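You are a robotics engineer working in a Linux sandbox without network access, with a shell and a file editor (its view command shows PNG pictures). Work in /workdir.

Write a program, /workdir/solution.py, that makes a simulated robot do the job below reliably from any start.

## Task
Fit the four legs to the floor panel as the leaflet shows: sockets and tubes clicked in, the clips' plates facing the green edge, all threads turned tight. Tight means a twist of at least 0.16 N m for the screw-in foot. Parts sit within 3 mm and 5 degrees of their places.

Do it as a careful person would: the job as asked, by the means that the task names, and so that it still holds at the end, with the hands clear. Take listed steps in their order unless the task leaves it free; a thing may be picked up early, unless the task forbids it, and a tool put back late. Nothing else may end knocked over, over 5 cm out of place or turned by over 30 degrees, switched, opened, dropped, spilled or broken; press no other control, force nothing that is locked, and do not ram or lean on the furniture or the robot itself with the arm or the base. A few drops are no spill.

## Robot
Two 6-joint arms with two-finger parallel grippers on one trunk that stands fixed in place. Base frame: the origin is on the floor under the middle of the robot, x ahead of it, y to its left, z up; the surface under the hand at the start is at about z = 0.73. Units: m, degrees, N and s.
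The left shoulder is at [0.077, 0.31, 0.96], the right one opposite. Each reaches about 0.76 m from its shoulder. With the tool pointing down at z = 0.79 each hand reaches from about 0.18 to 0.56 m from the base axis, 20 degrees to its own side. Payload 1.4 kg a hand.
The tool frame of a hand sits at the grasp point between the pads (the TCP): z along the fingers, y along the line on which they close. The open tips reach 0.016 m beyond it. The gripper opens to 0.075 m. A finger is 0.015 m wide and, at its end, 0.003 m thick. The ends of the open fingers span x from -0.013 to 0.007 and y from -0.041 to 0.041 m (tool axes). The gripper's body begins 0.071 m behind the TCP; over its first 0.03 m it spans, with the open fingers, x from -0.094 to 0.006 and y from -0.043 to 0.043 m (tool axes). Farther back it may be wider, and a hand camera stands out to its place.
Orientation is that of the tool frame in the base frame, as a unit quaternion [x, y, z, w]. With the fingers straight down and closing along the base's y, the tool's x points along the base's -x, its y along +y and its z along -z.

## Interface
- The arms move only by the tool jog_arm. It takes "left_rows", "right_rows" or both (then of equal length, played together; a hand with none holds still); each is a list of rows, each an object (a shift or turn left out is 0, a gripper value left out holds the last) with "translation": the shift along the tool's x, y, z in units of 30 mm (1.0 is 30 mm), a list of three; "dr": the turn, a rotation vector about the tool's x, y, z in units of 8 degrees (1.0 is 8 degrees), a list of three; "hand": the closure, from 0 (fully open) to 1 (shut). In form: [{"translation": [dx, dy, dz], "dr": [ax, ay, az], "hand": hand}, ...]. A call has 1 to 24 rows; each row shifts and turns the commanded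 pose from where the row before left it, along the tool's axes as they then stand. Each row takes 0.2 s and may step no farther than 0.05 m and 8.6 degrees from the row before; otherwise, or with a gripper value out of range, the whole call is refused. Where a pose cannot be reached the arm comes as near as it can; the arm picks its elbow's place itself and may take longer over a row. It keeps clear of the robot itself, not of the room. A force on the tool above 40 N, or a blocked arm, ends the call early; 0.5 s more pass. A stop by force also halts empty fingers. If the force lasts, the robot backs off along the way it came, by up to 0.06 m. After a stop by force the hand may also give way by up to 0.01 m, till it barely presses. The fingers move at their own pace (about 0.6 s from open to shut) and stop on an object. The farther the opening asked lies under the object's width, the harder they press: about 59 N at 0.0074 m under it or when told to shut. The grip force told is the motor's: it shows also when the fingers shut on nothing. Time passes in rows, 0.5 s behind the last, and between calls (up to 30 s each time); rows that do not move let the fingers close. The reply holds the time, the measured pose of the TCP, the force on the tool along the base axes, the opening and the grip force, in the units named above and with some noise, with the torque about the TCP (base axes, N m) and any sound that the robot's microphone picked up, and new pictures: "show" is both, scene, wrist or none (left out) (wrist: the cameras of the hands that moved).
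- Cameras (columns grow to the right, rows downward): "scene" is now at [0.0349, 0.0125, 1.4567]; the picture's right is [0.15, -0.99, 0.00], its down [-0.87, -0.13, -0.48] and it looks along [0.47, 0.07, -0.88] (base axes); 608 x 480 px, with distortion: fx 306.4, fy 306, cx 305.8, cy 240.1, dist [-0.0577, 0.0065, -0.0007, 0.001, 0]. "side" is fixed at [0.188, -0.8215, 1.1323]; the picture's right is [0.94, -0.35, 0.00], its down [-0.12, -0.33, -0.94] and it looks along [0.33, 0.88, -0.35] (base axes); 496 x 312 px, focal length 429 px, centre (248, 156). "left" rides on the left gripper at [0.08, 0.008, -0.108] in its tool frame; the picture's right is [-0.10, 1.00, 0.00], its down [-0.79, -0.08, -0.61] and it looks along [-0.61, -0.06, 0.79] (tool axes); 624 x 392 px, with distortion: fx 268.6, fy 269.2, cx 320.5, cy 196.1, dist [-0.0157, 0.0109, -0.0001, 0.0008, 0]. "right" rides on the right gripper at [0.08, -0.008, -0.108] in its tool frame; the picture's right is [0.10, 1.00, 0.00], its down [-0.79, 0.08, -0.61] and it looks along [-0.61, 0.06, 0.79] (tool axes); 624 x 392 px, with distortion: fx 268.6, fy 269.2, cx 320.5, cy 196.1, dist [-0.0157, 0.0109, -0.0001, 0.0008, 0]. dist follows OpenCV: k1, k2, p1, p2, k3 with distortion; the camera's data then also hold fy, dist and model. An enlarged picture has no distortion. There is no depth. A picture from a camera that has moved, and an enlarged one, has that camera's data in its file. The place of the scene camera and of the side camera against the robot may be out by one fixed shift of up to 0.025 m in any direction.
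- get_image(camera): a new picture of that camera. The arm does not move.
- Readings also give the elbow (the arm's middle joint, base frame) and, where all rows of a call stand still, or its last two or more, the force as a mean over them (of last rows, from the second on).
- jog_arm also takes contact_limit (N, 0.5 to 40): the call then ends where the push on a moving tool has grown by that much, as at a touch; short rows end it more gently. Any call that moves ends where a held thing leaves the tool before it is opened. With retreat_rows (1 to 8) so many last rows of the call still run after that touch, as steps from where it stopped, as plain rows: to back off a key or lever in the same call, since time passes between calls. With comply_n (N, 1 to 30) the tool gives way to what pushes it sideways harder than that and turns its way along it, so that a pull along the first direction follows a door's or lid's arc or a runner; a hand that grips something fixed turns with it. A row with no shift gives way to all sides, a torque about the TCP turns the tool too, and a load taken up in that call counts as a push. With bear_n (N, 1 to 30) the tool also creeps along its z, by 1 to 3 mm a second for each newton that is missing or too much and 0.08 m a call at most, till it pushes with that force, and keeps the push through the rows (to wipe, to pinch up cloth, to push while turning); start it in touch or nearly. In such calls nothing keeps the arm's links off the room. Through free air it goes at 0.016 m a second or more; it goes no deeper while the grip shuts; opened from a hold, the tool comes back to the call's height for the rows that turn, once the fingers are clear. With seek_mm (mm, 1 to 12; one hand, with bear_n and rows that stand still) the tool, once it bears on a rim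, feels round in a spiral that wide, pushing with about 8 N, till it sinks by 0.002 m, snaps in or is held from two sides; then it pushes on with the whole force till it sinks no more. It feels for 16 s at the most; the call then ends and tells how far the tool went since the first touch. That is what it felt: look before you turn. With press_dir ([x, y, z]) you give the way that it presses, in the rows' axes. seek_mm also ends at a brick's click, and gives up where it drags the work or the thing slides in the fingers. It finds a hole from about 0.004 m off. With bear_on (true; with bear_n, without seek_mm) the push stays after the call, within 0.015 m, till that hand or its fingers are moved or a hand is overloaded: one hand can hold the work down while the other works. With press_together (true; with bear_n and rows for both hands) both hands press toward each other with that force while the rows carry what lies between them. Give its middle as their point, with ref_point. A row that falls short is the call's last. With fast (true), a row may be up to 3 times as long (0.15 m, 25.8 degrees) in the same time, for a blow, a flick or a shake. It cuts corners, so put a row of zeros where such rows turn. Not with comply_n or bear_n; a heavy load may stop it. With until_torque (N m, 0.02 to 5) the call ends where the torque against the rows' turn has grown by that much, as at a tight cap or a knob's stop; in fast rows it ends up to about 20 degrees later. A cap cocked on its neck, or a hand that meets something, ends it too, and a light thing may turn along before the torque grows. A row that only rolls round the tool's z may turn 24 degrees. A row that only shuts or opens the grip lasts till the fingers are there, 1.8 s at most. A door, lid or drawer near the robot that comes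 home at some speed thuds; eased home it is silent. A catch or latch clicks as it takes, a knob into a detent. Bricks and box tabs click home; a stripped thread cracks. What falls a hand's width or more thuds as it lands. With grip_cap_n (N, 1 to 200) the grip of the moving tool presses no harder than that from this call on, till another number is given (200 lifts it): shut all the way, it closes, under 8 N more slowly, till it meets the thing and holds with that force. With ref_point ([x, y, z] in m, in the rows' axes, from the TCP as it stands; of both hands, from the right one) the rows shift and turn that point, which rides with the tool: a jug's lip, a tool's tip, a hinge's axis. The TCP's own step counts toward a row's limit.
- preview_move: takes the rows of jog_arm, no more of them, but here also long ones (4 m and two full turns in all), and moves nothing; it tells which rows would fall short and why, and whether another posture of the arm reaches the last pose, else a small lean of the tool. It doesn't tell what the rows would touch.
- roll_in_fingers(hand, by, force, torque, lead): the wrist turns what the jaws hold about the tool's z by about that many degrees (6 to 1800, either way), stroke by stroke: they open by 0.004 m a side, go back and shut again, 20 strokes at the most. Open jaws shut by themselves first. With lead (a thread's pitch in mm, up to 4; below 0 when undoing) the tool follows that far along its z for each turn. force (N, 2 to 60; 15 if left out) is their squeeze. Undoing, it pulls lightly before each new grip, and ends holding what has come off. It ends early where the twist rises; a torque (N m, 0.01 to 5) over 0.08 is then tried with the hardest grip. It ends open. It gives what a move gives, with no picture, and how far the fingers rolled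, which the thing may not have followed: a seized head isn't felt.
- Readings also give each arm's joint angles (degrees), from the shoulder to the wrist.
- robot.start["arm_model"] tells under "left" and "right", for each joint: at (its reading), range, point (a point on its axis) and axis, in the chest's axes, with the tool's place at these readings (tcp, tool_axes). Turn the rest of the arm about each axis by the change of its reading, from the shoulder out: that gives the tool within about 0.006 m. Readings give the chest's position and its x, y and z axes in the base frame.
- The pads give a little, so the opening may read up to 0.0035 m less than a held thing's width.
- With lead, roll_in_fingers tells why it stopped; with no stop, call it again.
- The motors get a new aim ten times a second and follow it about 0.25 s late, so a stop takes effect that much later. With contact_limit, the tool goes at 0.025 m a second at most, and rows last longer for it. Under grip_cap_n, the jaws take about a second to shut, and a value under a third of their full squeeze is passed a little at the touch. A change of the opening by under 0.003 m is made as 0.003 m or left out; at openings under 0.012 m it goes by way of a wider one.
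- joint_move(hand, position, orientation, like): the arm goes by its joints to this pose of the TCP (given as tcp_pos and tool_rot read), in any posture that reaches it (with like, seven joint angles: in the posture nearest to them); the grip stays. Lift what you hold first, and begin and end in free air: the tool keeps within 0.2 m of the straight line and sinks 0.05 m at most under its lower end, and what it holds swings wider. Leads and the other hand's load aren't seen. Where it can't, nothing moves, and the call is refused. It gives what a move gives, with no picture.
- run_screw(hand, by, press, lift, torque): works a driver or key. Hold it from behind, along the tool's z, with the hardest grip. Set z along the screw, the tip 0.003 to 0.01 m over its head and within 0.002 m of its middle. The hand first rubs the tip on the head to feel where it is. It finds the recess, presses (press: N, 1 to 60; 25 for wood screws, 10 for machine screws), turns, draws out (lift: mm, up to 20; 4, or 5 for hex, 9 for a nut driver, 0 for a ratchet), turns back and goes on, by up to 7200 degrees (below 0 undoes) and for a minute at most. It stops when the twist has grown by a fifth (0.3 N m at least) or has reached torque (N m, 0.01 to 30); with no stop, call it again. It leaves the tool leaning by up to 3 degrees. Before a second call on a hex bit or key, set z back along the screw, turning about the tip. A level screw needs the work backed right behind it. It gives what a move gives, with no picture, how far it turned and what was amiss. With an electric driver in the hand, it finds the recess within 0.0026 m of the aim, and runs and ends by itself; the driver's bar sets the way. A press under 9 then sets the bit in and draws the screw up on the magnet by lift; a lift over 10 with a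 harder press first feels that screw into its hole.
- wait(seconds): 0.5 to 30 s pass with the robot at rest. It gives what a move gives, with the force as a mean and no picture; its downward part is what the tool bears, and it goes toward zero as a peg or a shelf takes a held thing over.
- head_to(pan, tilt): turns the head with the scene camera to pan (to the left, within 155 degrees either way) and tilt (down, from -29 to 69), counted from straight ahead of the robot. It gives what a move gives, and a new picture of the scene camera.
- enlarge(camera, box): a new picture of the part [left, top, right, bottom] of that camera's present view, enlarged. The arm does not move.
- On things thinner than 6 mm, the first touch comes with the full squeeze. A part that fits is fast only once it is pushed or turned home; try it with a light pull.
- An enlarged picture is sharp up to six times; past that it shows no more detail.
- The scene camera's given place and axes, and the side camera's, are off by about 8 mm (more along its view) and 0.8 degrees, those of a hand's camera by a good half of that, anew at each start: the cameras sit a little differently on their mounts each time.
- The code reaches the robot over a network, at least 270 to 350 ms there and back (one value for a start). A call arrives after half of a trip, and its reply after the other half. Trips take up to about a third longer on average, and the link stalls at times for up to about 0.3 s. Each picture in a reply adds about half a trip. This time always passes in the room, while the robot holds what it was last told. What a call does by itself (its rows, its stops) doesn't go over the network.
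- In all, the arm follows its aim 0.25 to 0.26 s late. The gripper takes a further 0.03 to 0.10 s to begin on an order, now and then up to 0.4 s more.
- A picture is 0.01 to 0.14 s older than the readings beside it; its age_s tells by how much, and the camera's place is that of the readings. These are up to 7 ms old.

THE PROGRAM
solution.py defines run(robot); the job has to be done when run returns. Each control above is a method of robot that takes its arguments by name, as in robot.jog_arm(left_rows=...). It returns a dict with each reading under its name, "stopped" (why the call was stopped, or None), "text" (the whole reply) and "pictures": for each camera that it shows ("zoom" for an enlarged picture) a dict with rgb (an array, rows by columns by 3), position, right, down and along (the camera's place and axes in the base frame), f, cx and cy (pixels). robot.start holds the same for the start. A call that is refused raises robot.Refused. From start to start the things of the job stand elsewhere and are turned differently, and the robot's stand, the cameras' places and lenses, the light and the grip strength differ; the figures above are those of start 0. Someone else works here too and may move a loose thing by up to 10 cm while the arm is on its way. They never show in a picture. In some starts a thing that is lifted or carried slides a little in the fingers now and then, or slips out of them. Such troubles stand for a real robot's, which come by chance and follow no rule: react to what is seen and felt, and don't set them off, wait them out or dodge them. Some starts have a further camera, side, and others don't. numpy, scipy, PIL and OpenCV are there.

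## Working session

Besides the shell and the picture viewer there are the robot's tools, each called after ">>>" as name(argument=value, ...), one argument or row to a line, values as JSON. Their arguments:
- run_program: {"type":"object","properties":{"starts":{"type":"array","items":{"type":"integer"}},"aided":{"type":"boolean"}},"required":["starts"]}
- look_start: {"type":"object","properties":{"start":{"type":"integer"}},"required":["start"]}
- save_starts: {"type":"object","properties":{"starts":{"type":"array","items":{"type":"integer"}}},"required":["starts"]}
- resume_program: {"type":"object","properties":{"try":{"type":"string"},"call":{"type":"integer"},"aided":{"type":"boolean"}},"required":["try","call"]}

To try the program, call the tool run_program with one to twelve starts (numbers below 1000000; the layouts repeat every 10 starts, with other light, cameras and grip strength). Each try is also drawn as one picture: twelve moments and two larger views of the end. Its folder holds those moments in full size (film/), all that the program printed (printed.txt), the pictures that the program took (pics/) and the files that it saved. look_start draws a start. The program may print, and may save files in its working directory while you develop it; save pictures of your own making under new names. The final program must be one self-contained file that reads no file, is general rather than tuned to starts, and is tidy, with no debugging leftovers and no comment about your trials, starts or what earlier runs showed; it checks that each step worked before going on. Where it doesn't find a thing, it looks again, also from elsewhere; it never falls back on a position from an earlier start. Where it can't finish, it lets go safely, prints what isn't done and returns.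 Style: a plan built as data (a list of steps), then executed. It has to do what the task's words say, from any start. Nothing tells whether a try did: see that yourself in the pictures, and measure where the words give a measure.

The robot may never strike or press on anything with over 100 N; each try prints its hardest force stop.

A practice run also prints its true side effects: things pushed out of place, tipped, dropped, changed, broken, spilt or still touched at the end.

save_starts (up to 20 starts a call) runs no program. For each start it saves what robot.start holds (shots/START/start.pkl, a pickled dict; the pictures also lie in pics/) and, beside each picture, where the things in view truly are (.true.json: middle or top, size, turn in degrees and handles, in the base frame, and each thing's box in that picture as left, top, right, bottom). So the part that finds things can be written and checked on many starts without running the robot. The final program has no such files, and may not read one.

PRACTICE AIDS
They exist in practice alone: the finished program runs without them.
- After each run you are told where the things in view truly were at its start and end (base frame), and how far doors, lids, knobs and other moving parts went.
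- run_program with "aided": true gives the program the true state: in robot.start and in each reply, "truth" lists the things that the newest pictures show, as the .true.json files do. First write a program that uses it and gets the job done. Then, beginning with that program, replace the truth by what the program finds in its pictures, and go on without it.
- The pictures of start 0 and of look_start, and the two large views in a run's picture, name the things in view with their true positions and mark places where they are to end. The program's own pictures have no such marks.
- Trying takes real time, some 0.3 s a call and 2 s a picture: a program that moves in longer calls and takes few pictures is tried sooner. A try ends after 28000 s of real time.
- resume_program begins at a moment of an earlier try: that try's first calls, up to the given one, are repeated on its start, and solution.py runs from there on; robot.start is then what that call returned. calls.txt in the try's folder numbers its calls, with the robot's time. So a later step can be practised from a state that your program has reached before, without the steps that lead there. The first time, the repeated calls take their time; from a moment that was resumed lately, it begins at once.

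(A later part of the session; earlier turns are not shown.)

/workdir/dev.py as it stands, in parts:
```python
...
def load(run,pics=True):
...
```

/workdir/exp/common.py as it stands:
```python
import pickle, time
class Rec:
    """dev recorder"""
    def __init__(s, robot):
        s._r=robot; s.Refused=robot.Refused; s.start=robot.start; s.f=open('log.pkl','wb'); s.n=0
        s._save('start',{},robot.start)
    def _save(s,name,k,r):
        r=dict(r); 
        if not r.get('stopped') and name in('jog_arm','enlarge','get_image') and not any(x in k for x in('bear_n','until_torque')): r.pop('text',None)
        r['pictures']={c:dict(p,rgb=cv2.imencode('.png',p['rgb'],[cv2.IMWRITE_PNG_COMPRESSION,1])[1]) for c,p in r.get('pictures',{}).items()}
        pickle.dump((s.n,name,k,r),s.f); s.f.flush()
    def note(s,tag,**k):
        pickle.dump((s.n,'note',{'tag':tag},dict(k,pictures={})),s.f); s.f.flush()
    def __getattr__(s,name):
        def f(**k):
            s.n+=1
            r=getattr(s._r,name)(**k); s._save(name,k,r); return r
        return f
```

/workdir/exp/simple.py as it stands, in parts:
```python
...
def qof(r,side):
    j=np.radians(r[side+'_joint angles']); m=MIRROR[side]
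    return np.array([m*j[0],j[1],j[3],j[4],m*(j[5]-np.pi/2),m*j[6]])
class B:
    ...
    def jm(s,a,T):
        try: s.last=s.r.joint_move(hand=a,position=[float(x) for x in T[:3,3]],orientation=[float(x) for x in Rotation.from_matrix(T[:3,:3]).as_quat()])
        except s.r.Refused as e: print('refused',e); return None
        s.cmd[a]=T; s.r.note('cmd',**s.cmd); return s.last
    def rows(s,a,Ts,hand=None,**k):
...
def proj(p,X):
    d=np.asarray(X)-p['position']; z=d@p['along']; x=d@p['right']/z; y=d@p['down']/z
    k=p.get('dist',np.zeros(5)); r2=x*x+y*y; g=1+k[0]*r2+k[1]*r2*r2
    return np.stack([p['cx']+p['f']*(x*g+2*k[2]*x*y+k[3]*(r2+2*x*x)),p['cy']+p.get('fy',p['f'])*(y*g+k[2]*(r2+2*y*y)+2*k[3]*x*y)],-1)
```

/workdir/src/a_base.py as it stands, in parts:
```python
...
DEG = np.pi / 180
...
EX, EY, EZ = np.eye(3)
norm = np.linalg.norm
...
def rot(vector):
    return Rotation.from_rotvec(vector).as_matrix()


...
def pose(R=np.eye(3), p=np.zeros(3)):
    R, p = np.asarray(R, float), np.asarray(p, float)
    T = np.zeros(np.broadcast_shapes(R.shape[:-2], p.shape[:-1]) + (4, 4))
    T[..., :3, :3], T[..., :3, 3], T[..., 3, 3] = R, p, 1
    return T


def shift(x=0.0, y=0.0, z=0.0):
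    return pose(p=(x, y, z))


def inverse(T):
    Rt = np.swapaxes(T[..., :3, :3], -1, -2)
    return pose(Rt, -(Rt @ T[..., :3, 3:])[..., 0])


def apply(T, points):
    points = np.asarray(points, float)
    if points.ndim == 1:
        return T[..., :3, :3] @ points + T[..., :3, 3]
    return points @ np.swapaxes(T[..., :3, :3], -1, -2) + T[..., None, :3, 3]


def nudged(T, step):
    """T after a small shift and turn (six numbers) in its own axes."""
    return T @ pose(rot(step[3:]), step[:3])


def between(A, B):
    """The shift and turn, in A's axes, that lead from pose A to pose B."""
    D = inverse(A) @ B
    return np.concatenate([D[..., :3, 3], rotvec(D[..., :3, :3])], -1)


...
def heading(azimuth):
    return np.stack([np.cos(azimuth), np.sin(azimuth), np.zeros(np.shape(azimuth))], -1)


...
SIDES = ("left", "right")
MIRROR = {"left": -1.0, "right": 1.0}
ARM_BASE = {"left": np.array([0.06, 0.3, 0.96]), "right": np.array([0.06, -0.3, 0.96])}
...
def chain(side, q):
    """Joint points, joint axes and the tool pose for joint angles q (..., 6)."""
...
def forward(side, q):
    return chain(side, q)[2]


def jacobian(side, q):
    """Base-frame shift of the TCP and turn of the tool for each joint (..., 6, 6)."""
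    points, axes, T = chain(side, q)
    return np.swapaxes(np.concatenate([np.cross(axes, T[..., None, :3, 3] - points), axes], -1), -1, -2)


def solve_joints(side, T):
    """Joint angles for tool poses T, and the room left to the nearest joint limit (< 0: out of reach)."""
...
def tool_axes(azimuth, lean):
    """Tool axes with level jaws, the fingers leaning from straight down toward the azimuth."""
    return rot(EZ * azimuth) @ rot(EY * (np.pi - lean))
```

```bash
cd /workdir && export OMP_NUM_THREADS=1 OPENBLAS_NUM_THREADS=1
cat > cal3.py <<'E'
from cal1 import *
out=pickle.load(open('cal2.pkl','rb'))
for s,side,N in((2,'right',22),(0,'right',12),(0,'left',14)):
    D=[o for o in out if o['s']==s and o['side']==side][:N]
    q=np.array([qof(o['r'],side) for o in D]); qc=np.array([solve_joints(side,o['cmd'])[0] for o in D]); e=q-qc
    J=jacobian(side,q); W=np.array([np.r_[o['r'][side+'_mean force'],o['r'][side+'_torque']] for o in D])
    if s==2: print(np.c_[e/DEG,W,(J[:,:3].transpose(0,2,1)@W[:,:3,None])[:,:3,0],(J[:,3:].transpose(0,2,1)@W[:,3:,None])[:,3:,0]].round(2))
    for nm,Js,w in(('F',J[:,:3],W[:,:3]),('M',J[:,3:],W[:,3:])):
        pred=lambda x:np.linalg.solve(Js@Js.transpose(0,2,1)+x[6]**2*np.eye(3),Js@(e*x[:6])[...,None])[...,0]
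        r=least_squares(lambda x:(pred(x)-w).ravel(),[80,80,80,10,10,10,.05]); print(nm,r.x.round(3),r.fun.reshape(-1,3).std(0),w.std(0))
E
python3 cal3.py
cat > cal4.py <<'E'
from cal1 import *
out=pickle.load(open('cal2.pkl','rb'))
M=np.array([0,1.47,.98,.47,.4,1.0])
def grav(side,q):
    P,A,T=chain(side,q); C=np.stack([P[:,1],(P[:,1]+P[:,2])/2,(P[:,2]+P[:,3])/2,P[:,4],P[:,4]+.04*A[:,5],P[:,4]+.09*A[:,5]],1)
    return np.stack([(np.cross(C[:,j:]-P[:,j,None],-9.8*EZ)*M[j:,None]*A[:,j,None]).sum((1,2)) for j in range(6)],1)
for s in (0,1,2):
  for side in SIDES:
    D=[o for o in out if o['s']==s and o['side']==side and len(o['m'][0])>130 and o['e']<.3]
    q=np.array([qof(o['r'],side) for o in D]); Tt=np.array([o['O']@o['T'] for o in D]); T0=np.array([o['O']@o['T0'] for o in D])
    X=inverse(forward(side,q))@T0; X0=X[0]; X0=nudged(X0,between(X0,X).mean(0))
    q=solve_joints(side,T0@inverse(X0))[0]; G=grav(side,q)
    e=q-np.array([solve_joints(side,o['cmd'])[0] for o in D])
    d=between(T0@inverse(X0),Tt@inverse(X0)); print('---',s,side,len(D),'tcp err mean',(d.mean(0)*np.r_[[1e3]*3,[1/DEG]*3]).round(1),'sd',(d.std(0)*np.r_[[1e3]*3,[1/DEG]*3]).round(1))
    for name,use in(('off',[1,0,0]),('off+grav',[1,1,0]),('off+grav+sign',[1,1,1])):
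        def res(x):
            T=forward(side,q+x[6:12]+use[1]*x[12:18]*G+use[2]*x[18:24]*np.tanh(G/.1))@nudged(X0,x[:6])
            return np.r_[(between(T,Tt)*np.r_[[1e3]*3,[3/DEG]*3]).ravel(),x[:3]/.005,x[3:6]/DEG/.5,x[6:]/DEG/5]
        r=least_squares(res,np.zeros(24),loss='soft_l1'); E=r.fun[:-24].reshape(-1,6)/[1,1,1,3,3,3]
        print(name.ljust(13),'res',(1.48*np.median(abs(E),0)).round(2),'cam',(r.x[:3]*1e3).round(1),(r.x[3:6]/DEG).round(1),'off',(r.x[6:12]/DEG).round(1),*([(r.x[13:18]/DEG).round(2)] if use[1] else []),*([(r.x[19:24]/DEG).round(1)] if use[2] else []))
E
python3 cal4.py
```

```text
[[-0.02 -1.14  0.1   0.43 -0.81  0.23  0.4   0.57  1.68  0.03  0.09 -0.04  0.24 -0.71 -0.52  0.08 -0.05  0.03]
 [-0.54  1.12 -0.85  0.95  0.68 -0.64  4.54  0.82 -0.01 -0.09  0.06  0.05 -0.33 -0.33 -1.5   0.09  0.04 -0.06]
 [-0.39 -0.88  0.53 -0.26 -0.77 -0.54 -6.4  -3.52 -1.8   0.1  -0.02  0.02 -0.3   0.78  2.18 -0.06 -0.08 -0.03]
 [ 0.01  1.38 -1.03  0.86  0.9   0.24  5.45  0.17 -0.08 -0.06  0.07 -0.06 -0.04 -0.36 -1.7   0.07  0.07  0.06]
 [-0.41  1.19 -1.27  1.01 -1.18 -0.86  3.45  3.58  0.41  0.    0.1   0.09  0.11 -0.43 -1.73  0.07 -0.1  -0.08]
 [ 0.05 -0.92  1.02 -0.83  0.92  0.51 -4.69 -0.88 -1.01 -0.07 -0.08 -0.08  0.12  0.6   1.8  -0.06  0.11  0.04]
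 [-0.26 -1.34  1.14 -0.91 -1.12 -0.88 -3.79 -6.33 -1.3   0.07  0.09  0.06 -0.72  0.95  2.28 -0.   -0.11 -0.06]
 [ 0.35  1.48 -1.08  0.99  0.77  0.66  5.6   2.49  0.89 -0.08  0.05 -0.08  0.09 -0.57 -1.99  0.08  0.08  0.07]
 [ 0.04  0.35 -0.47 -0.59 -0.92 -0.14  1.72  3.15  1.06  0.06  0.1   0.04  0.08 -0.35 -1.33 -0.01 -0.12 -0.03]
 [ 0.18 -0.69  1.05  0.29  0.89  0.53 -4.3  -0.26 -0.77 -0.05  0.04 -0.05  0.24  0.49  1.59  0.05  0.05  0.05]
 [-0.28  0.42 -0.54 -0.58 -0.74 -0.33  2.95  2.03  0.78  0.07  0.05  0.05 -0.13 -0.3  -1.21 -0.03 -0.09 -0.02]
 [ 0.16  0.52 -0.64  0.84  0.53  0.26  0.18  3.33  1.45 -0.06  0.   -0.06  0.49 -0.38 -1.17  0.05  0.06  0.03]
 [-0.14 -0.7   1.3  -1.03  0.59 -0.62 -4.37 -2.52 -1.41 -0.02 -0.08  0.03  0.03  0.71  1.87 -0.06  0.05 -0.03]
 [-0.3  -0.31  0.35 -0.75  0.63  0.24 -1.52 -0.15 -0.34 -0.04 -0.08 -0.06  0.04  0.18  0.53 -0.07  0.06  0.06]
 [-0.23  1.49 -1.11  0.9  -0.1   0.3   4.71  1.97  0.25  0.    0.06 -0.05 -0.05 -0.41 -1.7   0.05 -0.01  0.05]
 [-0.43  0.8   0.79 -0.78 -0.86 -0.93  0.25 -0.95 -2.47  0.08  0.01  0.03 -0.3   0.79  0.74 -0.04 -0.07 -0.01]
 [ 0.31  0.49 -1.04  1.1   0.98  0.51  2.57  1.01  2.29 -0.04  0.07 -0.05  0.1  -0.56 -1.47  0.07  0.05  0.05]
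 [-0.48 -0.65  1.54 -1.17 -0.73  0.33 -5.79 -1.76 -1.26  0.02 -0.04 -0.06 -0.42  0.84  2.   -0.04 -0.01  0.06]
 [-0.19 -0.91  0.28 -0.52 -0.65 -0.29 -5.36 -3.91 -1.07  0.07 -0.04  0.06 -0.17  0.83  1.91 -0.07 -0.04 -0.05]
 [ 0.44  1.18 -0.54  0.53  0.59  0.58  5.4   2.55  0.54 -0.07  0.04 -0.08  0.19 -0.52 -1.91  0.06  0.07  0.07]
 [ 0.04 -1.02  0.72 -0.39 -0.56 -0.54 -6.68 -4.16 -1.56  0.07  0.    0.04 -0.04  1.11  2.44 -0.03 -0.06 -0.03]
 [ 0.3   1.18 -1.15  0.84  0.67  0.5   2.2   1.94  0.8  -0.08  0.03 -0.09  0.19 -0.37 -1.12  0.06  0.08  0.08]]
F [ 42.912  28.736 172.89   -3.406 -14.301 -27.795  -0.131] [1.8178 1.1834 0.8189] [4.2202 2.6678 1.2319]
M [31.     5.025 17.788 81.835 80.287 95.369  3.834] [0.0208 0.0212 0.0215] [0.062  0.0576 0.0575]
F [ 21.589  24.197 157.24   19.52  -11.043 140.69    0.   ] [2.7169 0.8158 1.0634] [4.9301 2.3418 1.4203]
M [ 5.716  1.587 -1.092 14.658 10.141 12.756 -1.028] [0.0651 0.0423 0.0298] [0.0619 0.0883 0.067 ]
F [ 64.444  12.848 153.579 -13.054  16.893 174.034  -0.   ] [1.293  1.5652 0.9178] [4.6534 3.0214 1.3286]
M [ 9.275  3.509  3.    19.543 19.819 18.133  1.518] [0.0252 0.0202 0.0233] [0.0653 0.0674 0.0516]
--- 0 left 22 tcp err mean [0.6 6.7 0.3 0.4 2.  1.3] sd [3.4 3.5 3.3 2.  1.  0.6]
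off           res [2.69 3.16 1.49 0.2  0.18 0.16] cam [ 4.7 -2.1  4. ] [ 0.1 -0.2 -0.3] off [ 0.7  1.4 -2.8  4.2  0.5  1.6]
off+grav      res [2.75 2.39 1.69 0.24 0.15 0.3 ] cam [4.8 2.1 0.9] [ 0.2 -0.2 -0.2] off [ 0.7  1.7 -7.9  3.1  0.7  1.7] [-0.02  1.03 -0.92 -1.07  0.  ]
off+grav+sign res [3.27 2.05 0.96 0.24 0.18 0.26] cam [4.4 3.1 0. ] [ 0.1 -0.2 -0.2] off [ 0.8  1.7 -4.   2.9  0.7  1.8] [-0.07  1.09 -1.37 -1.68  0.  ] [ 0.6 -4.   0.2  0.3  0. ]
--- 0 right 22 tcp err mean [ 6.6 -5.4  1.4  1.7  3.5 -2.4] sd [5.  6.3 4.  3.5 2.  1. ]
off           res [4.23 5.   4.14 0.36 0.18 0.34] cam [-0.8 -1.3  0.7] [ 0.1 -0.3 -0.2] off [ 0.5  2.6 -3.3  5.3  2.9 -2. ]
off+grav      res [3.86 3.   2.18 0.33 0.37 0.19] cam [ 0.4  0.9 -0.4] [ 0.3 -0.1 -0.1] off [  0.3   3.7 -18.    5.2   3.2  -2.1] [-0.09  2.51 -1.76 -1.69  0.  ]
off+grav+sign res [3.84 2.76 1.91 0.38 0.32 0.21] cam [ 0.1  1.2 -0.9] [ 0.3 -0.1 -0.1] off [ 0.3  1.9 -9.1  5.1  3.2 -2.1] [-0.1   2.54 -2.55 -1.55 -0.  ] [ 1.9 -9.1  0.5 -0.1  0. ]
--- 1 left 22 tcp err mean [-0.2 -1.7 -1.3 -1.  -0.1 -0.4] sd [1.1 1.1 0.9 0.5 1.  0.2]
off           res [0.82 0.97 0.68 0.19 0.16 0.15] cam [-1.6  1.1 -0.3] [-0.  -0.1 -0. ] off [-0.7 -0.5  0.6 -0.5 -1.6 -1. ]
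off+grav      res [0.79 0.64 0.71 0.07 0.19 0.14] cam [-1.6 -0.2  0.9] [-0.  -0.1 -0. ] off [-0.7 -0.9  1.5 -0.3 -1.6 -1. ] [ 0.03 -0.19  0.44  0.33  0.  ]
off+grav+sign res [0.83 0.62 0.6  0.1  0.16 0.15] cam [-1.6 -0.1  0.8] [-0.  -0.1 -0. ] off [-0.7 -0.4  0.8 -0.4 -1.7 -1. ] [ 0.03 -0.2   0.31  0.67 -0.  ] [-0.4  0.8  0.1 -0.1  0. ]
--- 1 right 22 tcp err mean [ 1.6 -5.2 -6.2  1.   1.5  0.5] sd [2.4 2.6 1.6 1.7 1.  0.5]
off           res [2.87 2.34 1.37 0.15 0.13 0.16] cam [-3.3  0.2 -1.3] [-0.2 -0.4 -0.2] off [-0.1  1.5 -2.9  4.  -0.2  0.4]
off+grav      res [2.39 1.99 1.33 0.31 0.16 0.14] cam [-3.4  1.1 -2.2] [-0.1 -0.4 -0.2] off [-0.1  2.  -4.2  3.7 -0.2  0.4] [-0.06  0.26 -0.04 -0.98  0.  ]
off+grav+sign res [2.16 1.99 1.44 0.26 0.13 0.15] cam [-3.3  1.2 -2.2] [-0.1 -0.4 -0.2] off [-0.1  1.  -2.2  3.6 -0.2  0.4] [-0.07  0.3  -0.44 -1.46 -0.  ] [ 1.  -2.2  0.2  0.2  0. ]
--- 2 left 13 tcp err mean [ 2.7 -5.7 -7.7  0.  -0.6 -2.5] sd [1.1 0.7 1.2 0.9 0.4 0.3]
off           res [1.47 1.13 1.68 0.19 0.13 0.12] cam [-4.   2.8 -6.7] [-0.1 -0.1 -0. ] off [ 0.4 -0.8  1.  -1.   0.6 -2.2]
off+grav      res [1.15 0.69 1.39 0.24 0.19 0.14] cam [-3.8  1.1 -5.2] [-0.2 -0.1  0. ] off [ 0.4 -1.5  4.  -0.8  0.7 -2.2] [ 0.05 -0.55  1.01  0.73  0.  ]
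off+grav+sign res [1.27 0.76 1.31 0.17 0.18 0.1 ] cam [-3.8  1.1 -5.3] [-0.2 -0.1  0. ] off [ 0.4 -0.7  2.2 -0.9  0.6 -2.3] [ 0.05 -0.62  1.1   1.73 -0.  ] [-0.7  2.2 -0.  -0.4  0. ]
--- 2 right 22 tcp err mean [ 2.3 -1.6 -2.2  1.1 -0.2  2.7] sd [1.3 1.4 1.1 1.  1.2 0.2]
off           res [0.99 1.14 0.63 0.11 0.09 0.26] cam [-2.   0.6 -4.4] [0.3 0.  0.1] off [ 0.5 -0.2  0.5 -0.7  2.1  3.1]
off+grav      res [0.94 0.87 0.63 0.14 0.1  0.22] cam [-2.1 -0.9 -3.2] [0.2 0.  0.1] off [ 0.6 -0.4  2.8 -0.6  2.1  3.1] [ 0.02 -0.42  0.69  0.21  0.  ]
off+grav+sign res [0.98 0.86 0.65 0.1  0.1  0.21] cam [-2.1 -0.9 -3.1] [0.2 0.  0.1] off [ 0.6 -0.2  1.4 -0.6  2.1  3.1] [ 0.02 -0.41  0.64 -0.27 -0.  ] [-0.2  1.4  0.   0.2  0. ]
```

```bash
cd /workdir && export OMP_NUM_THREADS=1 OPENBLAS_NUM_THREADS=1; python3 - <<'E'
s=open('cal4.py').read()
s=s[:s.index("    for name,use in")]+'''
    for name,use in(('two',[0,0,0]),('two+grav',[1,0,0]),('two+dir',[0,1,0]),('two+pivot',[0,0,1]),('all',[1,1,1])):
        def res(x):
            qq=q+x[6:12]+use[0]*x[18:24]*(G-G.mean(0))+use[1]*x[24:30]*np.tanh(dq/DEG)
            T=forward(side,qq)@shift(*(use[2]*x[30:33])); T[:,:3,:3]=forward(side,qq+x[12:18])[:,:3,:3]; T=T@shift(*(-use[2]*x[30:33]))@nudged(X0,x[:6])
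            return np.r_[(between(T,Tt)*np.r_[[1e3]*3,[3/DEG]*3]).ravel(),.3*x[:3]/.005,.3*x[3:6]/DEG/.5,.3*x[6:]/DEG/5]
        r=least_squares(res,np.zeros(33),loss='soft_l1'); E=r.fun[:-33].reshape(-1,6)/[1,1,1,3,3,3]; x=r.x
        print(name.ljust(9),'res',(E.std(0)).round(2),*(['cam',(x[:3]*1e3).round(1),(x[3:6]/DEG).round(1),'off',(x[6:12]/DEG).round(1),(x[12:18]/DEG).round(1)] if name=='two' else []),*([(x[19:23]/DEG).round(2)] if use[0] else []),*([(x[24:30]/DEG).round(2)] if use[1] else []),*([(x[30:33]*1e3).round(0)] if use[2] else []))
'''
s=s.replace("    e=q-np.array([solve_joints(side,o['cmd'])[0] for o in D])\n","    dq=np.diff(q,axis=0,prepend=q[:1])\n")
open('cal4.py','w').write(s)
E
python3 cal4.py
```

```text
--- 0 left 22 tcp err mean [0.6 6.7 0.3 0.4 2.  1.3] sd [3.4 3.5 3.3 2.  1.  0.6]
two       res [2.73 2.71 1.43 0.18 0.2  0.17] cam [-30.6 -11.4  -4.8] [-0.1 -0.3 -0.2] off [ 0.2 -0.6  0.3  0.6 -0.4 51.8] [  0.6   0.9   0.9   0.9   1.  -50.2]
two+grav  res [2.71 2.08 1.35 0.22 0.18 0.22] [ 0.04  0.83 -0.52 -0.75]
two+dir   res [2.59 2.26 1.35 0.2  0.15 0.2 ] [-0.15  0.06  0.34  0.23 -0.1  -0.11]
two+pivot res [2.64 2.6  1.19 0.17 0.2  0.18] [-94. 107. 168.]
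all       res [2.56 1.56 1.22 0.17 0.13 0.18] [ 0.05  0.89 -0.59 -0.87] [-0.1  -0.13  0.08  0.08 -0.16 -0.13] [ -67.   24. -104.]
--- 0 right 22 tcp err mean [ 6.6 -5.4  1.4  1.7  3.5 -2.4] sd [5.  6.3 4.  3.5 2.  1. ]
two       res [3.61 3.54 2.72 0.29 0.24 0.27] cam [-3.4 -6.   2.6] [-0.  -0.5 -0.4] off [ 0.7 -2.1  2.1 -0.7  3.5  2.9] [ 0.1  1.9  1.9  1.9 -0.6 -4.6]
two+grav  res [2.73 2.63 2.19 0.3  0.23 0.22] [ 0.07  2.16 -0.72 -1.25]
two+dir   res [2.94 3.29 2.08 0.25 0.23 0.33] [-0.33  0.01  0.24 -0.06 -0.09 -0.07]
two+pivot res [3.03 3.46 2.71 0.29 0.23 0.3 ] [ 16.  10. 471.]
all       res [2.08 2.22 1.19 0.27 0.27 0.27] [ 0.1   2.08 -0.71 -1.31] [-0.36 -0.13  0.14  0.06 -0.21 -0.04] [-18.  -0. 114.]
--- 1 left 22 tcp err mean [-0.2 -1.7 -1.3 -1.  -0.1 -0.4] sd [1.1 1.1 0.9 0.5 1.  0.2]
two       res [0.7  0.71 0.74 0.16 0.14 0.12] cam [ 0.5  0.9 -0.3] [ 0.1 -0.2 -0.1] off [-0.7 -0.2  0.2 -0.1 -1.7 -3. ] [ 0.9 -0.2 -0.2 -0.2  0.1  2.7]
two+grav  res [0.74 0.63 0.64 0.12 0.14 0.12] [ 0.01 -0.22  0.43  0.24]
two+dir   res [0.68 0.7  0.74 0.15 0.13 0.11] [ 0.01 -0.03 -0.04 -0.06 -0.07 -0.04]
two+pivot res [0.63 0.63 0.63 0.16 0.13 0.12] [ -70. -157.  120.]
all       res [0.62 0.66 0.6  0.11 0.12 0.12] [ 0.02 -0.19  0.4   0.01] [ 0.   -0.04 -0.02  0.02 -0.06 -0.04] [-94. -68. 134.]
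--- 1 right 22 tcp err mean [ 1.6 -5.2 -6.2  1.   1.5  0.5] sd [2.4 2.6 1.6 1.7 1.  0.5]
two       res [1.56 1.41 1.25 0.13 0.15 0.15] cam [-7.9 -0.5 -2.7] [-0.2 -0.4 -0.2] off [-0.8 -0.1 -0.7  1.5 -1.5  6.1] [ 1.4  0.7  0.7  0.7  1.3 -4.9]
two+grav  res [1.32 0.89 1.34 0.1  0.14 0.17] [ 0.03  0.6  -0.13 -0.76]
two+dir   res [1.39 1.41 1.13 0.13 0.13 0.16] [-0.15 -0.09 -0.12 -0.1   0.01 -0.11]
two+pivot res [1.55 1.36 0.96 0.14 0.14 0.15] [-24. 102. 275.]
all       res [1.07 0.63 0.87 0.08 0.12 0.13] [ 0.04  0.97 -0.62 -1.35] [-0.14 -0.02  0.03 -0.03 -0.18 -0.1 ] [-81.  39. 199.]
--- 2 left 13 tcp err mean [ 2.7 -5.7 -7.7  0.  -0.6 -2.5] sd [1.1 0.7 1.2 0.9 0.4 0.3]
two       res [0.73 0.78 1.09 0.2  0.16 0.12] cam [-1.   3.4 -8.3] [-0.  -0.2 -0.1] off [ 0.   0.7 -0.6  0.7  0.1 -5.5] [ 0.6 -0.6 -0.6 -0.6  0.5  3.5]
two+grav  res [0.73 0.78 1.02 0.19 0.16 0.13] [-0.01  0.    0.23  0.49]
two+dir   res [0.63 0.8  0.79 0.19 0.17 0.11] [ 0.08  0.07  0.15  0.03 -0.09 -0.1 ]
two+pivot res [0.72 0.76 1.07 0.21 0.15 0.12] [-10. -10. -47.]
all       res [0.64 0.75 0.74 0.2  0.16 0.12] [-0.   -0.24  0.29  0.33] [ 0.08  0.06  0.16  0.06 -0.05 -0.08] [-22.  -2. -72.]
--- 2 right 22 tcp err mean [ 2.3 -1.6 -2.2  1.1 -0.2  2.7] sd [1.3 1.4 1.1 1.  1.2 0.2]
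two       res [0.77 0.64 0.38 0.2  0.12 0.18] cam [-7.5 -0.  -4.6] [0.4 0.3 0.2] off [ 0.2  0.4 -0.3  0.2  1.3  9.4] [-0.3 -0.3 -0.3 -0.3  0.9 -6.9]
two+grav  res [0.76 0.55 0.41 0.16 0.1  0.14] [-0.   -0.26  0.58 -0.19]
two+dir   res [0.7  0.59 0.36 0.16 0.1  0.16] [-0.13 -0.05 -0.07 -0.13 -0.03 -0.03]
two+pivot res [0.76 0.45 0.35 0.18 0.11 0.18] [ 31.  95. 109.]
all       res [0.7  0.42 0.28 0.13 0.08 0.13] [ 0.   -0.19  0.46 -0.18] [-0.11 -0.07 -0.05 -0.04 -0.07 -0.02] [-16.  55.  47.]
```

```bash
cd /workdir && export OMP_NUM_THREADS=1 OPENBLAS_NUM_THREADS=1; cat > t.py <<'E'
from cal1 import *
out=pickle.load(open('cal2.pkl','rb'))
for s,side in((0,'right'),(0,'left')):
    D=[o for o in out if o['s']==s and o['side']==side]
    q=np.array([qof(o['r'],side) for o in D]); Tt=np.array([o['O']@o['T'] for o in D]); T0=np.array([o['O']@o['T0'] for o in D])
    X=inverse(forward(side,q))@T0; X0=X[0]; X0=nudged(X0,between(X0,X).mean(0)); print(between(X0,X).std(0)*1e3, (forward(side,q)[:,:3,3]-[o['r'][side+'_tcp_pos'] for o in D]).std(0)*1e3)
    # orientation-only fit
    r=least_squares(lambda x:np.r_[between(forward(side,q+x[3:])@nudged(X0,np.r_[0,0,0,x[:3]]),Tt)[:,3:].ravel(),x*.01],np.zeros(9)); print((r.x/DEG).round(1),r.fun[:-9].reshape(-1,3).std(0)/DEG)
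    X1=nudged(X0,np.r_[0,0,0,r.x[:3]]); A=T0@inverse(X0); Bt=Tt@inverse(X1); d=(Bt-A)[:,:3,3]*1e3
    loc=np.stack([(d*heading(q[:,0])).sum(1),(d*heading(q[:,0]+np.pi/2)).sum(1),d[:,2]],1)
    print(np.c_[(q/DEG).round(0),loc.round(1),(between(A,Bt)[:,:3]*1e3).round(1),norm(d,axis=1).round(1),[len(o['m'][0]) for o in D]][np.argsort(q[:,5])])
E
python3 t.py
```

```text
[0.3156 0.3254 0.2552 0.7964 0.711  0.6748] [0.2803 0.2611 0.2497]
[-0.   0.2 -1.1  0.4  1.6  1.6  1.6  2.9 -1. ] [0.2898 0.2663 0.256 ]
[[  -4.    35.    72.    75.   -10.  -106.     0.2   -1.9    0.3    1.7    0.3   -0.6    1.9  306. ]
 [   6.    38.    66.    76.    -7.   -92.    -0.8   -5.8    0.9    5.7    1.    -1.6    6.   335. ]
 [   4.    12.   110.    51.   -29.   -75.    -3.8   -8.2   -6.4   10.9    1.8    1.1   11.1  524. ]
 [  -4.    22.    99.    47.   -27.   -62.    -4.2   -1.8   -5.7    5.8    3.     3.3    7.3  464. ]
 [  32.    31.    84.    59.    -8.   -57.    -7.3  -16.6   -1.9   18.    -2.9   -1.1   18.3  326. ]
 [   9.     4.   111.    58.    -9.   -54.    -4.7   -8.5   -0.4    9.5   -1.1   -1.5    9.7  423. ]
 [  10.     7.   115.    39.   -12.   -30.    -6.4   -8.1   -6.4   11.4   -3.5    2.2   12.1  522. ]
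 [  30.    38.    73.    71.     1.   -29.    -5.1  -11.2    3.3   10.    -7.3   -2.8   12.8  267. ]
 [   6.    32.    81.    69.    -0.   -29.    -3.    -2.6    3.6    4.    -0.8   -3.5    5.4  511. ]
 [  37.    37.    70.    78.     2.   -27.    -6.1  -13.4    3.5   11.8   -9.1   -2.4   15.1  265. ]
 [  24.     9.   117.    46.    -4.   -22.    -7.6  -12.7   -1.8   12.1   -8.8   -0.2   14.9  363. ]
 [  14.    13.   112.    32.    -5.   -12.    -6.6   -5.7   -7.8   10.2   -4.     4.2   11.7  484. ]
 [  15.   -11.   138.    27.    -4.    -9.    -6.7   -7.3   -8.4   10.8   -6.     4.    12.9  564. ]
 [  31.    37.    65.    73.     1.     1.    -7.1  -11.5   -0.4    6.9  -11.6    0.    13.5  544. ]
 [  49.   -34.   145.    39.    14.    26.   -11.7  -15.9  -11.9    8.3  -19.9    8.3   23.1  583. ]
 [  14.    31.    80.    77.    -4.    29.    -1.9   -5.3    4.2   -0.2   -5.5   -4.3    7.   349. ]
 [  32.    -0.   119.    44.    11.    31.    -8.   -10.6   -6.7    3.4  -13.3    5.8   14.9  382. ]
 [  15.    40.    70.    70.     0.    37.    -4.2   -2.5    0.7    1.8   -4.6   -0.7    5.   311. ]
 [  41.   -31.   139.    49.    20.    40.    -9.   -13.4   -8.4    1.7  -15.9    8.7   18.2  429. ]
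 [  51.    26.    87.    53.    17.    47.   -11.5  -14.1  -10.     0.9  -17.8   10.7   20.8  454. ]
 [  10.    22.    95.    62.    -0.    62.    -1.8   -2.3   -1.1   -1.2   -2.7    1.1    3.1  281. ]
 [  12.    42.    63.    77.    -4.    63.    -1.7    0.    -1.1    0.7   -1.5    1.1    2.   315. ]]
[0.3907 0.3167 0.2804 0.7642 0.6052 0.6843] [0.2415 0.2332 0.2512]
[-0.  -0.7  0.4  0.6  1.   1.   1.   0.6  0.7] [0.1732 0.1667 0.1858]
[[ -48.    44.    63.    84.   -21.  -110.    -6.3    4.5   -0.2   -5.5    4.5    3.     7.8  310. ]
 [ -76.    20.    98.    68.   -30.  -101.   -13.5    7.7   -2.2   -7.4   12.     6.8   15.7  577. ]
 [ -52.    11.   114.    51.   -33.   -80.   -10.1    7.5   -2.9   -3.3   11.     5.8   12.9  423. ]
 [ -63.   -47.   142.    73.   -24.   -58.   -12.2   10.4   -2.    -1.7   15.7    3.6   16.2  383. ]
 [ -42.    12.   114.    44.   -22.   -55.    -8.8    9.5   -1.7   -2.    12.3    3.8   13.   425. ]
 [ -21.    21.    93.    57.   -15.   -46.    -5.9    6.2    0.5   -0.6    8.5    0.2    8.5  300. ]
 [  -5.    19.    97.    61.    -3.   -40.    -3.5    3.2    3.4    0.3    4.7   -3.5    5.8  236. ]
 [ -41.    22.    92.    62.    -3.   -35.    -6.2   10.7    0.8   -1.2   12.3   -0.7   12.4  403. ]
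 [ -25.    39.    63.    70.    -4.   -31.    -5.8    9.9    0.3   -0.3   11.4   -0.4   11.4  299. ]
 [ -26.    14.   109.    45.    -7.   -30.    -5.4    7.8   -0.8    0.9    9.5    0.6    9.5  411. ]
 [ -34.   -24.   140.    33.    -5.   -10.    -4.9   10.9   -5.8    5.2   11.7    3.4   13.2  465. ]
 [ -12.    -3.   127.    48.     2.    10.    -0.5    5.3    1.3    1.2    5.1   -1.5    5.5  375. ]
 [ -26.   -20.   134.    40.     5.    11.    -1.8    8.4   -4.     5.     7.8    2.1    9.5  405. ]
 [ -25.    40.    71.    86.    -5.    12.     4.    10.2    5.6   -0.1   10.9   -5.6   12.3  232. ]
 [  -5.    16.   108.    41.     6.    17.    -1.1    4.1   -1.     2.5    3.6    0.3    4.4  455. ]
 [  -3.   -28.   137.    56.     5.    23.     0.4    2.9   -0.3    0.9    2.8    0.1    2.9  376. ]
 [ -11.    32.    91.    72.    -8.    29.     4.9    6.1    4.6    0.2    7.7   -4.9    9.1  252. ]
 [ -18.    14.   102.    61.     2.    31.     1.3    7.1    1.4    2.5    6.8   -1.5    7.3  293. ]
 [ -22.    37.    82.    75.    -8.    31.     4.5    6.9    4.4    1.     8.2   -4.4    9.3  153. ]
 [   8.    23.    94.    57.     3.    34.     0.6    3.3    2.3    1.1    3.1   -2.4    4.1  498. ]
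 [ -42.    47.    58.    79.   -12.    68.     2.8   11.3   -0.9    9.1    6.6    3.1   11.6  216. ]
 [ -16.    38.    73.    68.     9.    79.     4.4    4.4   -0.7    3.5    5.1    0.     6.2  311. ]]
```

```bash
cd /workdir && export OMP_NUM_THREADS=1 OPENBLAS_NUM_THREADS=1; python3 - <<'E'
s=open('cal4.py').read()
s=s[:s.index("    for name,use in")]+'''
    for name,use in(('base',[0,0,0]),('+grav',[1,0,0]),('+dir',[0,1,0]),('+brot',[0,0,1]),('grav+dir',[1,1,0])):
        def res(x):
            qq=q+x[6:12]+use[0]*x[18:24]*(G-G.mean(0))+use[1]*x[24:30]*np.tanh(dq/DEG)+use[0]*x[30:36]*np.tanh(G/.05)*[0,0,0,1,1,1]
            T=pose(rot(x[15:18]*use[2]),x[12:15])@forward(side,qq)@nudged(X0,x[:6])
            return np.r_[(between(T,Tt)*np.r_[[1e3]*3,[3/DEG]*3]).ravel(),.3*x[:3]/.005,.3*x[3:6]/DEG/.5,.3*x[6:]/DEG/3]
        r=least_squares(res,np.zeros(36),loss='soft_l1'); E=r.fun[:-36].reshape(-1,6)/[1,1,1,3,3,3]; x=r.x
        print(name.ljust(9),'res',(E.std(0)).round(2),*(['cam',(x[:3]*1e3).round(1),(x[3:6]/DEG).round(1),'off',(x[6:12]/DEG).round(1),(x[12:15]*1e3).round(1)] if name=='base' else []),*([(x[19:23]/DEG).round(2),(x[33:36]/DEG).round(2)] if use[0] else []),*([(x[24:30]/DEG).round(2)] if use[1] else []),*([(x[15:18]/DEG).round(2)] if use[2] else []))
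'''
open('cal4.py','w').write(s)
E
python3 cal4.py
```

```text
--- 0 left 22 tcp err mean [0.6 6.7 0.3 0.4 2.  1.3] sd [3.4 3.5 3.3 2.  1.  0.6]
base      res [0.78 0.95 0.66 0.19 0.16 0.2 ] cam [ 3.2  1.8 -4. ] [-0.1 -0.2 -0.2] off [ 0.4 -0.   0.1  3.   0.6  1.3] [12.3 -1.5 -4.3]
+grav     res [0.65 0.94 0.62 0.16 0.15 0.2 ] [ 0.03 -0.09  0.25  0.16] [0.05 0.03 0.  ]
+dir      res [0.74 0.94 0.68 0.16 0.11 0.16] [-0.1   0.01  0.   -0.07 -0.07 -0.12]
+brot     res [0.82 0.69 0.54 0.18 0.17 0.16] [ 0.41 -0.18  0.1 ]
grav+dir  res [0.64 0.94 0.63 0.14 0.09 0.16] [ 0.04 -0.1   0.2  -0.08] [0.06 0.04 0.  ] [-0.09 -0.04  0.01 -0.02 -0.09 -0.13]
--- 0 right 22 tcp err mean [ 6.6 -5.4  1.4  1.7  3.5 -2.4] sd [5.  6.3 4.  3.5 2.  1. ]
base      res [0.36 1.09 1.08 0.3  0.22 0.31] cam [ 3.7 -0.2 -4.9] [ 0.  -0.4 -0.5] off [ 1.1 -0.1  0.5  4.4  2.9 -1.3] [19.7  0.1 -4.8]
+grav     res [0.47 1.05 0.98 0.23 0.21 0.24] [-0.    0.48 -0.08 -0.26] [0.15 0.01 0.  ]
+dir      res [0.37 0.9  0.85 0.25 0.17 0.26] [-0.12 -0.12  0.06 -0.1  -0.13 -0.07]
+brot     res [0.49 0.55 0.76 0.22 0.15 0.18] [-0.55 -1.08  0.76]
grav+dir  res [0.46 0.72 0.71 0.21 0.16 0.2 ] [ 0.04  0.65 -0.17 -0.28] [ 0.1 -0.1  0. ] [-0.13 -0.15  0.04 -0.02 -0.19 -0.04]
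--- 1 left 22 tcp err mean [-0.2 -1.7 -1.3 -1.  -0.1 -0.4] sd [1.1 1.1 0.9 0.5 1.  0.2]
base      res [0.55 0.54 0.46 0.17 0.12 0.13] cam [-0.3  2.1 -0.1] [ 0.1 -0.1 -0.1] off [-0.3 -0.2 -0.1 -0.2 -1.6 -0.7] [-3.6 -1.7 -2.2]
+grav     res [0.53 0.54 0.38 0.12 0.12 0.13] [0.01 0.1  0.12 0.14] [ 0.09 -0.07  0.  ]
+dir      res [0.55 0.54 0.45 0.15 0.11 0.13] [-0.01 -0.04 -0.02 -0.06 -0.04 -0.02]
+brot     res [0.55 0.47 0.43 0.12 0.12 0.11] [ 0.05 -0.53 -0.2 ]
grav+dir  res [0.53 0.54 0.37 0.1  0.11 0.13] [0.02 0.11 0.13 0.06] [ 0.08 -0.08  0.  ] [ 0.   -0.06 -0.04 -0.01 -0.06 -0.03]
--- 1 right 22 tcp err mean [ 1.6 -5.2 -6.2  1.   1.5  0.5] sd [2.4 2.6 1.6 1.7 1.  0.5]
base      res [0.55 0.68 0.59 0.13 0.14 0.15] cam [-3.9  4.1 -8.6] [-0.2 -0.4 -0.1] off [ 0.2 -0.2  0.2  2.7 -0.1  0.7] [10.3 -3.7 -3.6]
+grav     res [0.5  0.63 0.51 0.1  0.12 0.14] [ 0.03 -0.19  0.33  0.03] [ 0.07 -0.07  0.  ]
+dir      res [0.53 0.66 0.49 0.13 0.12 0.15] [-0.07 -0.05 -0.01 -0.04 -0.04 -0.07]
+brot     res [0.55 0.59 0.62 0.11 0.13 0.14] [-0.17 -0.31  0.22]
grav+dir  res [0.51 0.62 0.42 0.08 0.1  0.12] [ 0.02 -0.12  0.15 -0.63] [ 0.08 -0.13  0.  ] [-0.06 -0.04  0.   -0.02 -0.17 -0.07]
--- 2 left 13 tcp err mean [ 2.7 -5.7 -7.7  0.  -0.6 -2.5] sd [1.1 0.7 1.2 0.9 0.4 0.3]
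base      res [0.86 0.92 0.64 0.22 0.17 0.14] cam [-3.2  2.2 -5.4] [-0.  -0.1 -0.1] off [ 0.2 -0.1 -0.4 -0.4  0.6 -2.4] [-4.7  2.3 -0.8]
+grav     res [0.61 0.91 0.65 0.16 0.14 0.15] [ 0.03 -0.03  0.58  1.04] [ 0.03 -0.26  0.  ]
+dir      res [0.79 0.86 0.55 0.2  0.14 0.14] [-0.01  0.09  0.13 -0.03 -0.03 -0.13]
+brot     res [0.89 0.93 0.62 0.19 0.16 0.11] [ 0.21 -0.3   0.1 ]
grav+dir  res [0.52 0.83 0.62 0.16 0.12 0.14] [ 0.05 -0.2   0.78  0.98] [-0.09 -0.32  0.  ] [ 0.03  0.02  0.13  0.01 -0.07 -0.1 ]
--- 2 right 22 tcp err mean [ 2.3 -1.6 -2.2  1.1 -0.2  2.7] sd [1.3 1.4 1.1 1.  1.2 0.2]
base      res [0.59 0.78 0.52 0.19 0.11 0.2 ] cam [-2.9  0.1 -2.8] [0.3 0.1 0.3] off [ 0.2  0.1  0.4 -0.9  2.2  2.7] [-3.3  1.8  2.2]
+grav     res [0.51 0.72 0.55 0.12 0.1  0.17] [ 0.01 -0.23  0.5  -0.64] [0.06 0.18 0.  ]
+dir      res [0.4  0.78 0.45 0.15 0.1  0.17] [-0.14 -0.04  0.   -0.08 -0.05 -0.03]
+brot     res [0.6  0.3  0.45 0.17 0.07 0.12] [-0.12 -0.89  0.21]
grav+dir  res [0.37 0.71 0.41 0.11 0.09 0.15] [ 0.01 -0.26  0.41 -0.61] [0.07 0.18 0.  ] [-0.14 -0.04  0.01 -0.02 -0.06 -0.03]
```

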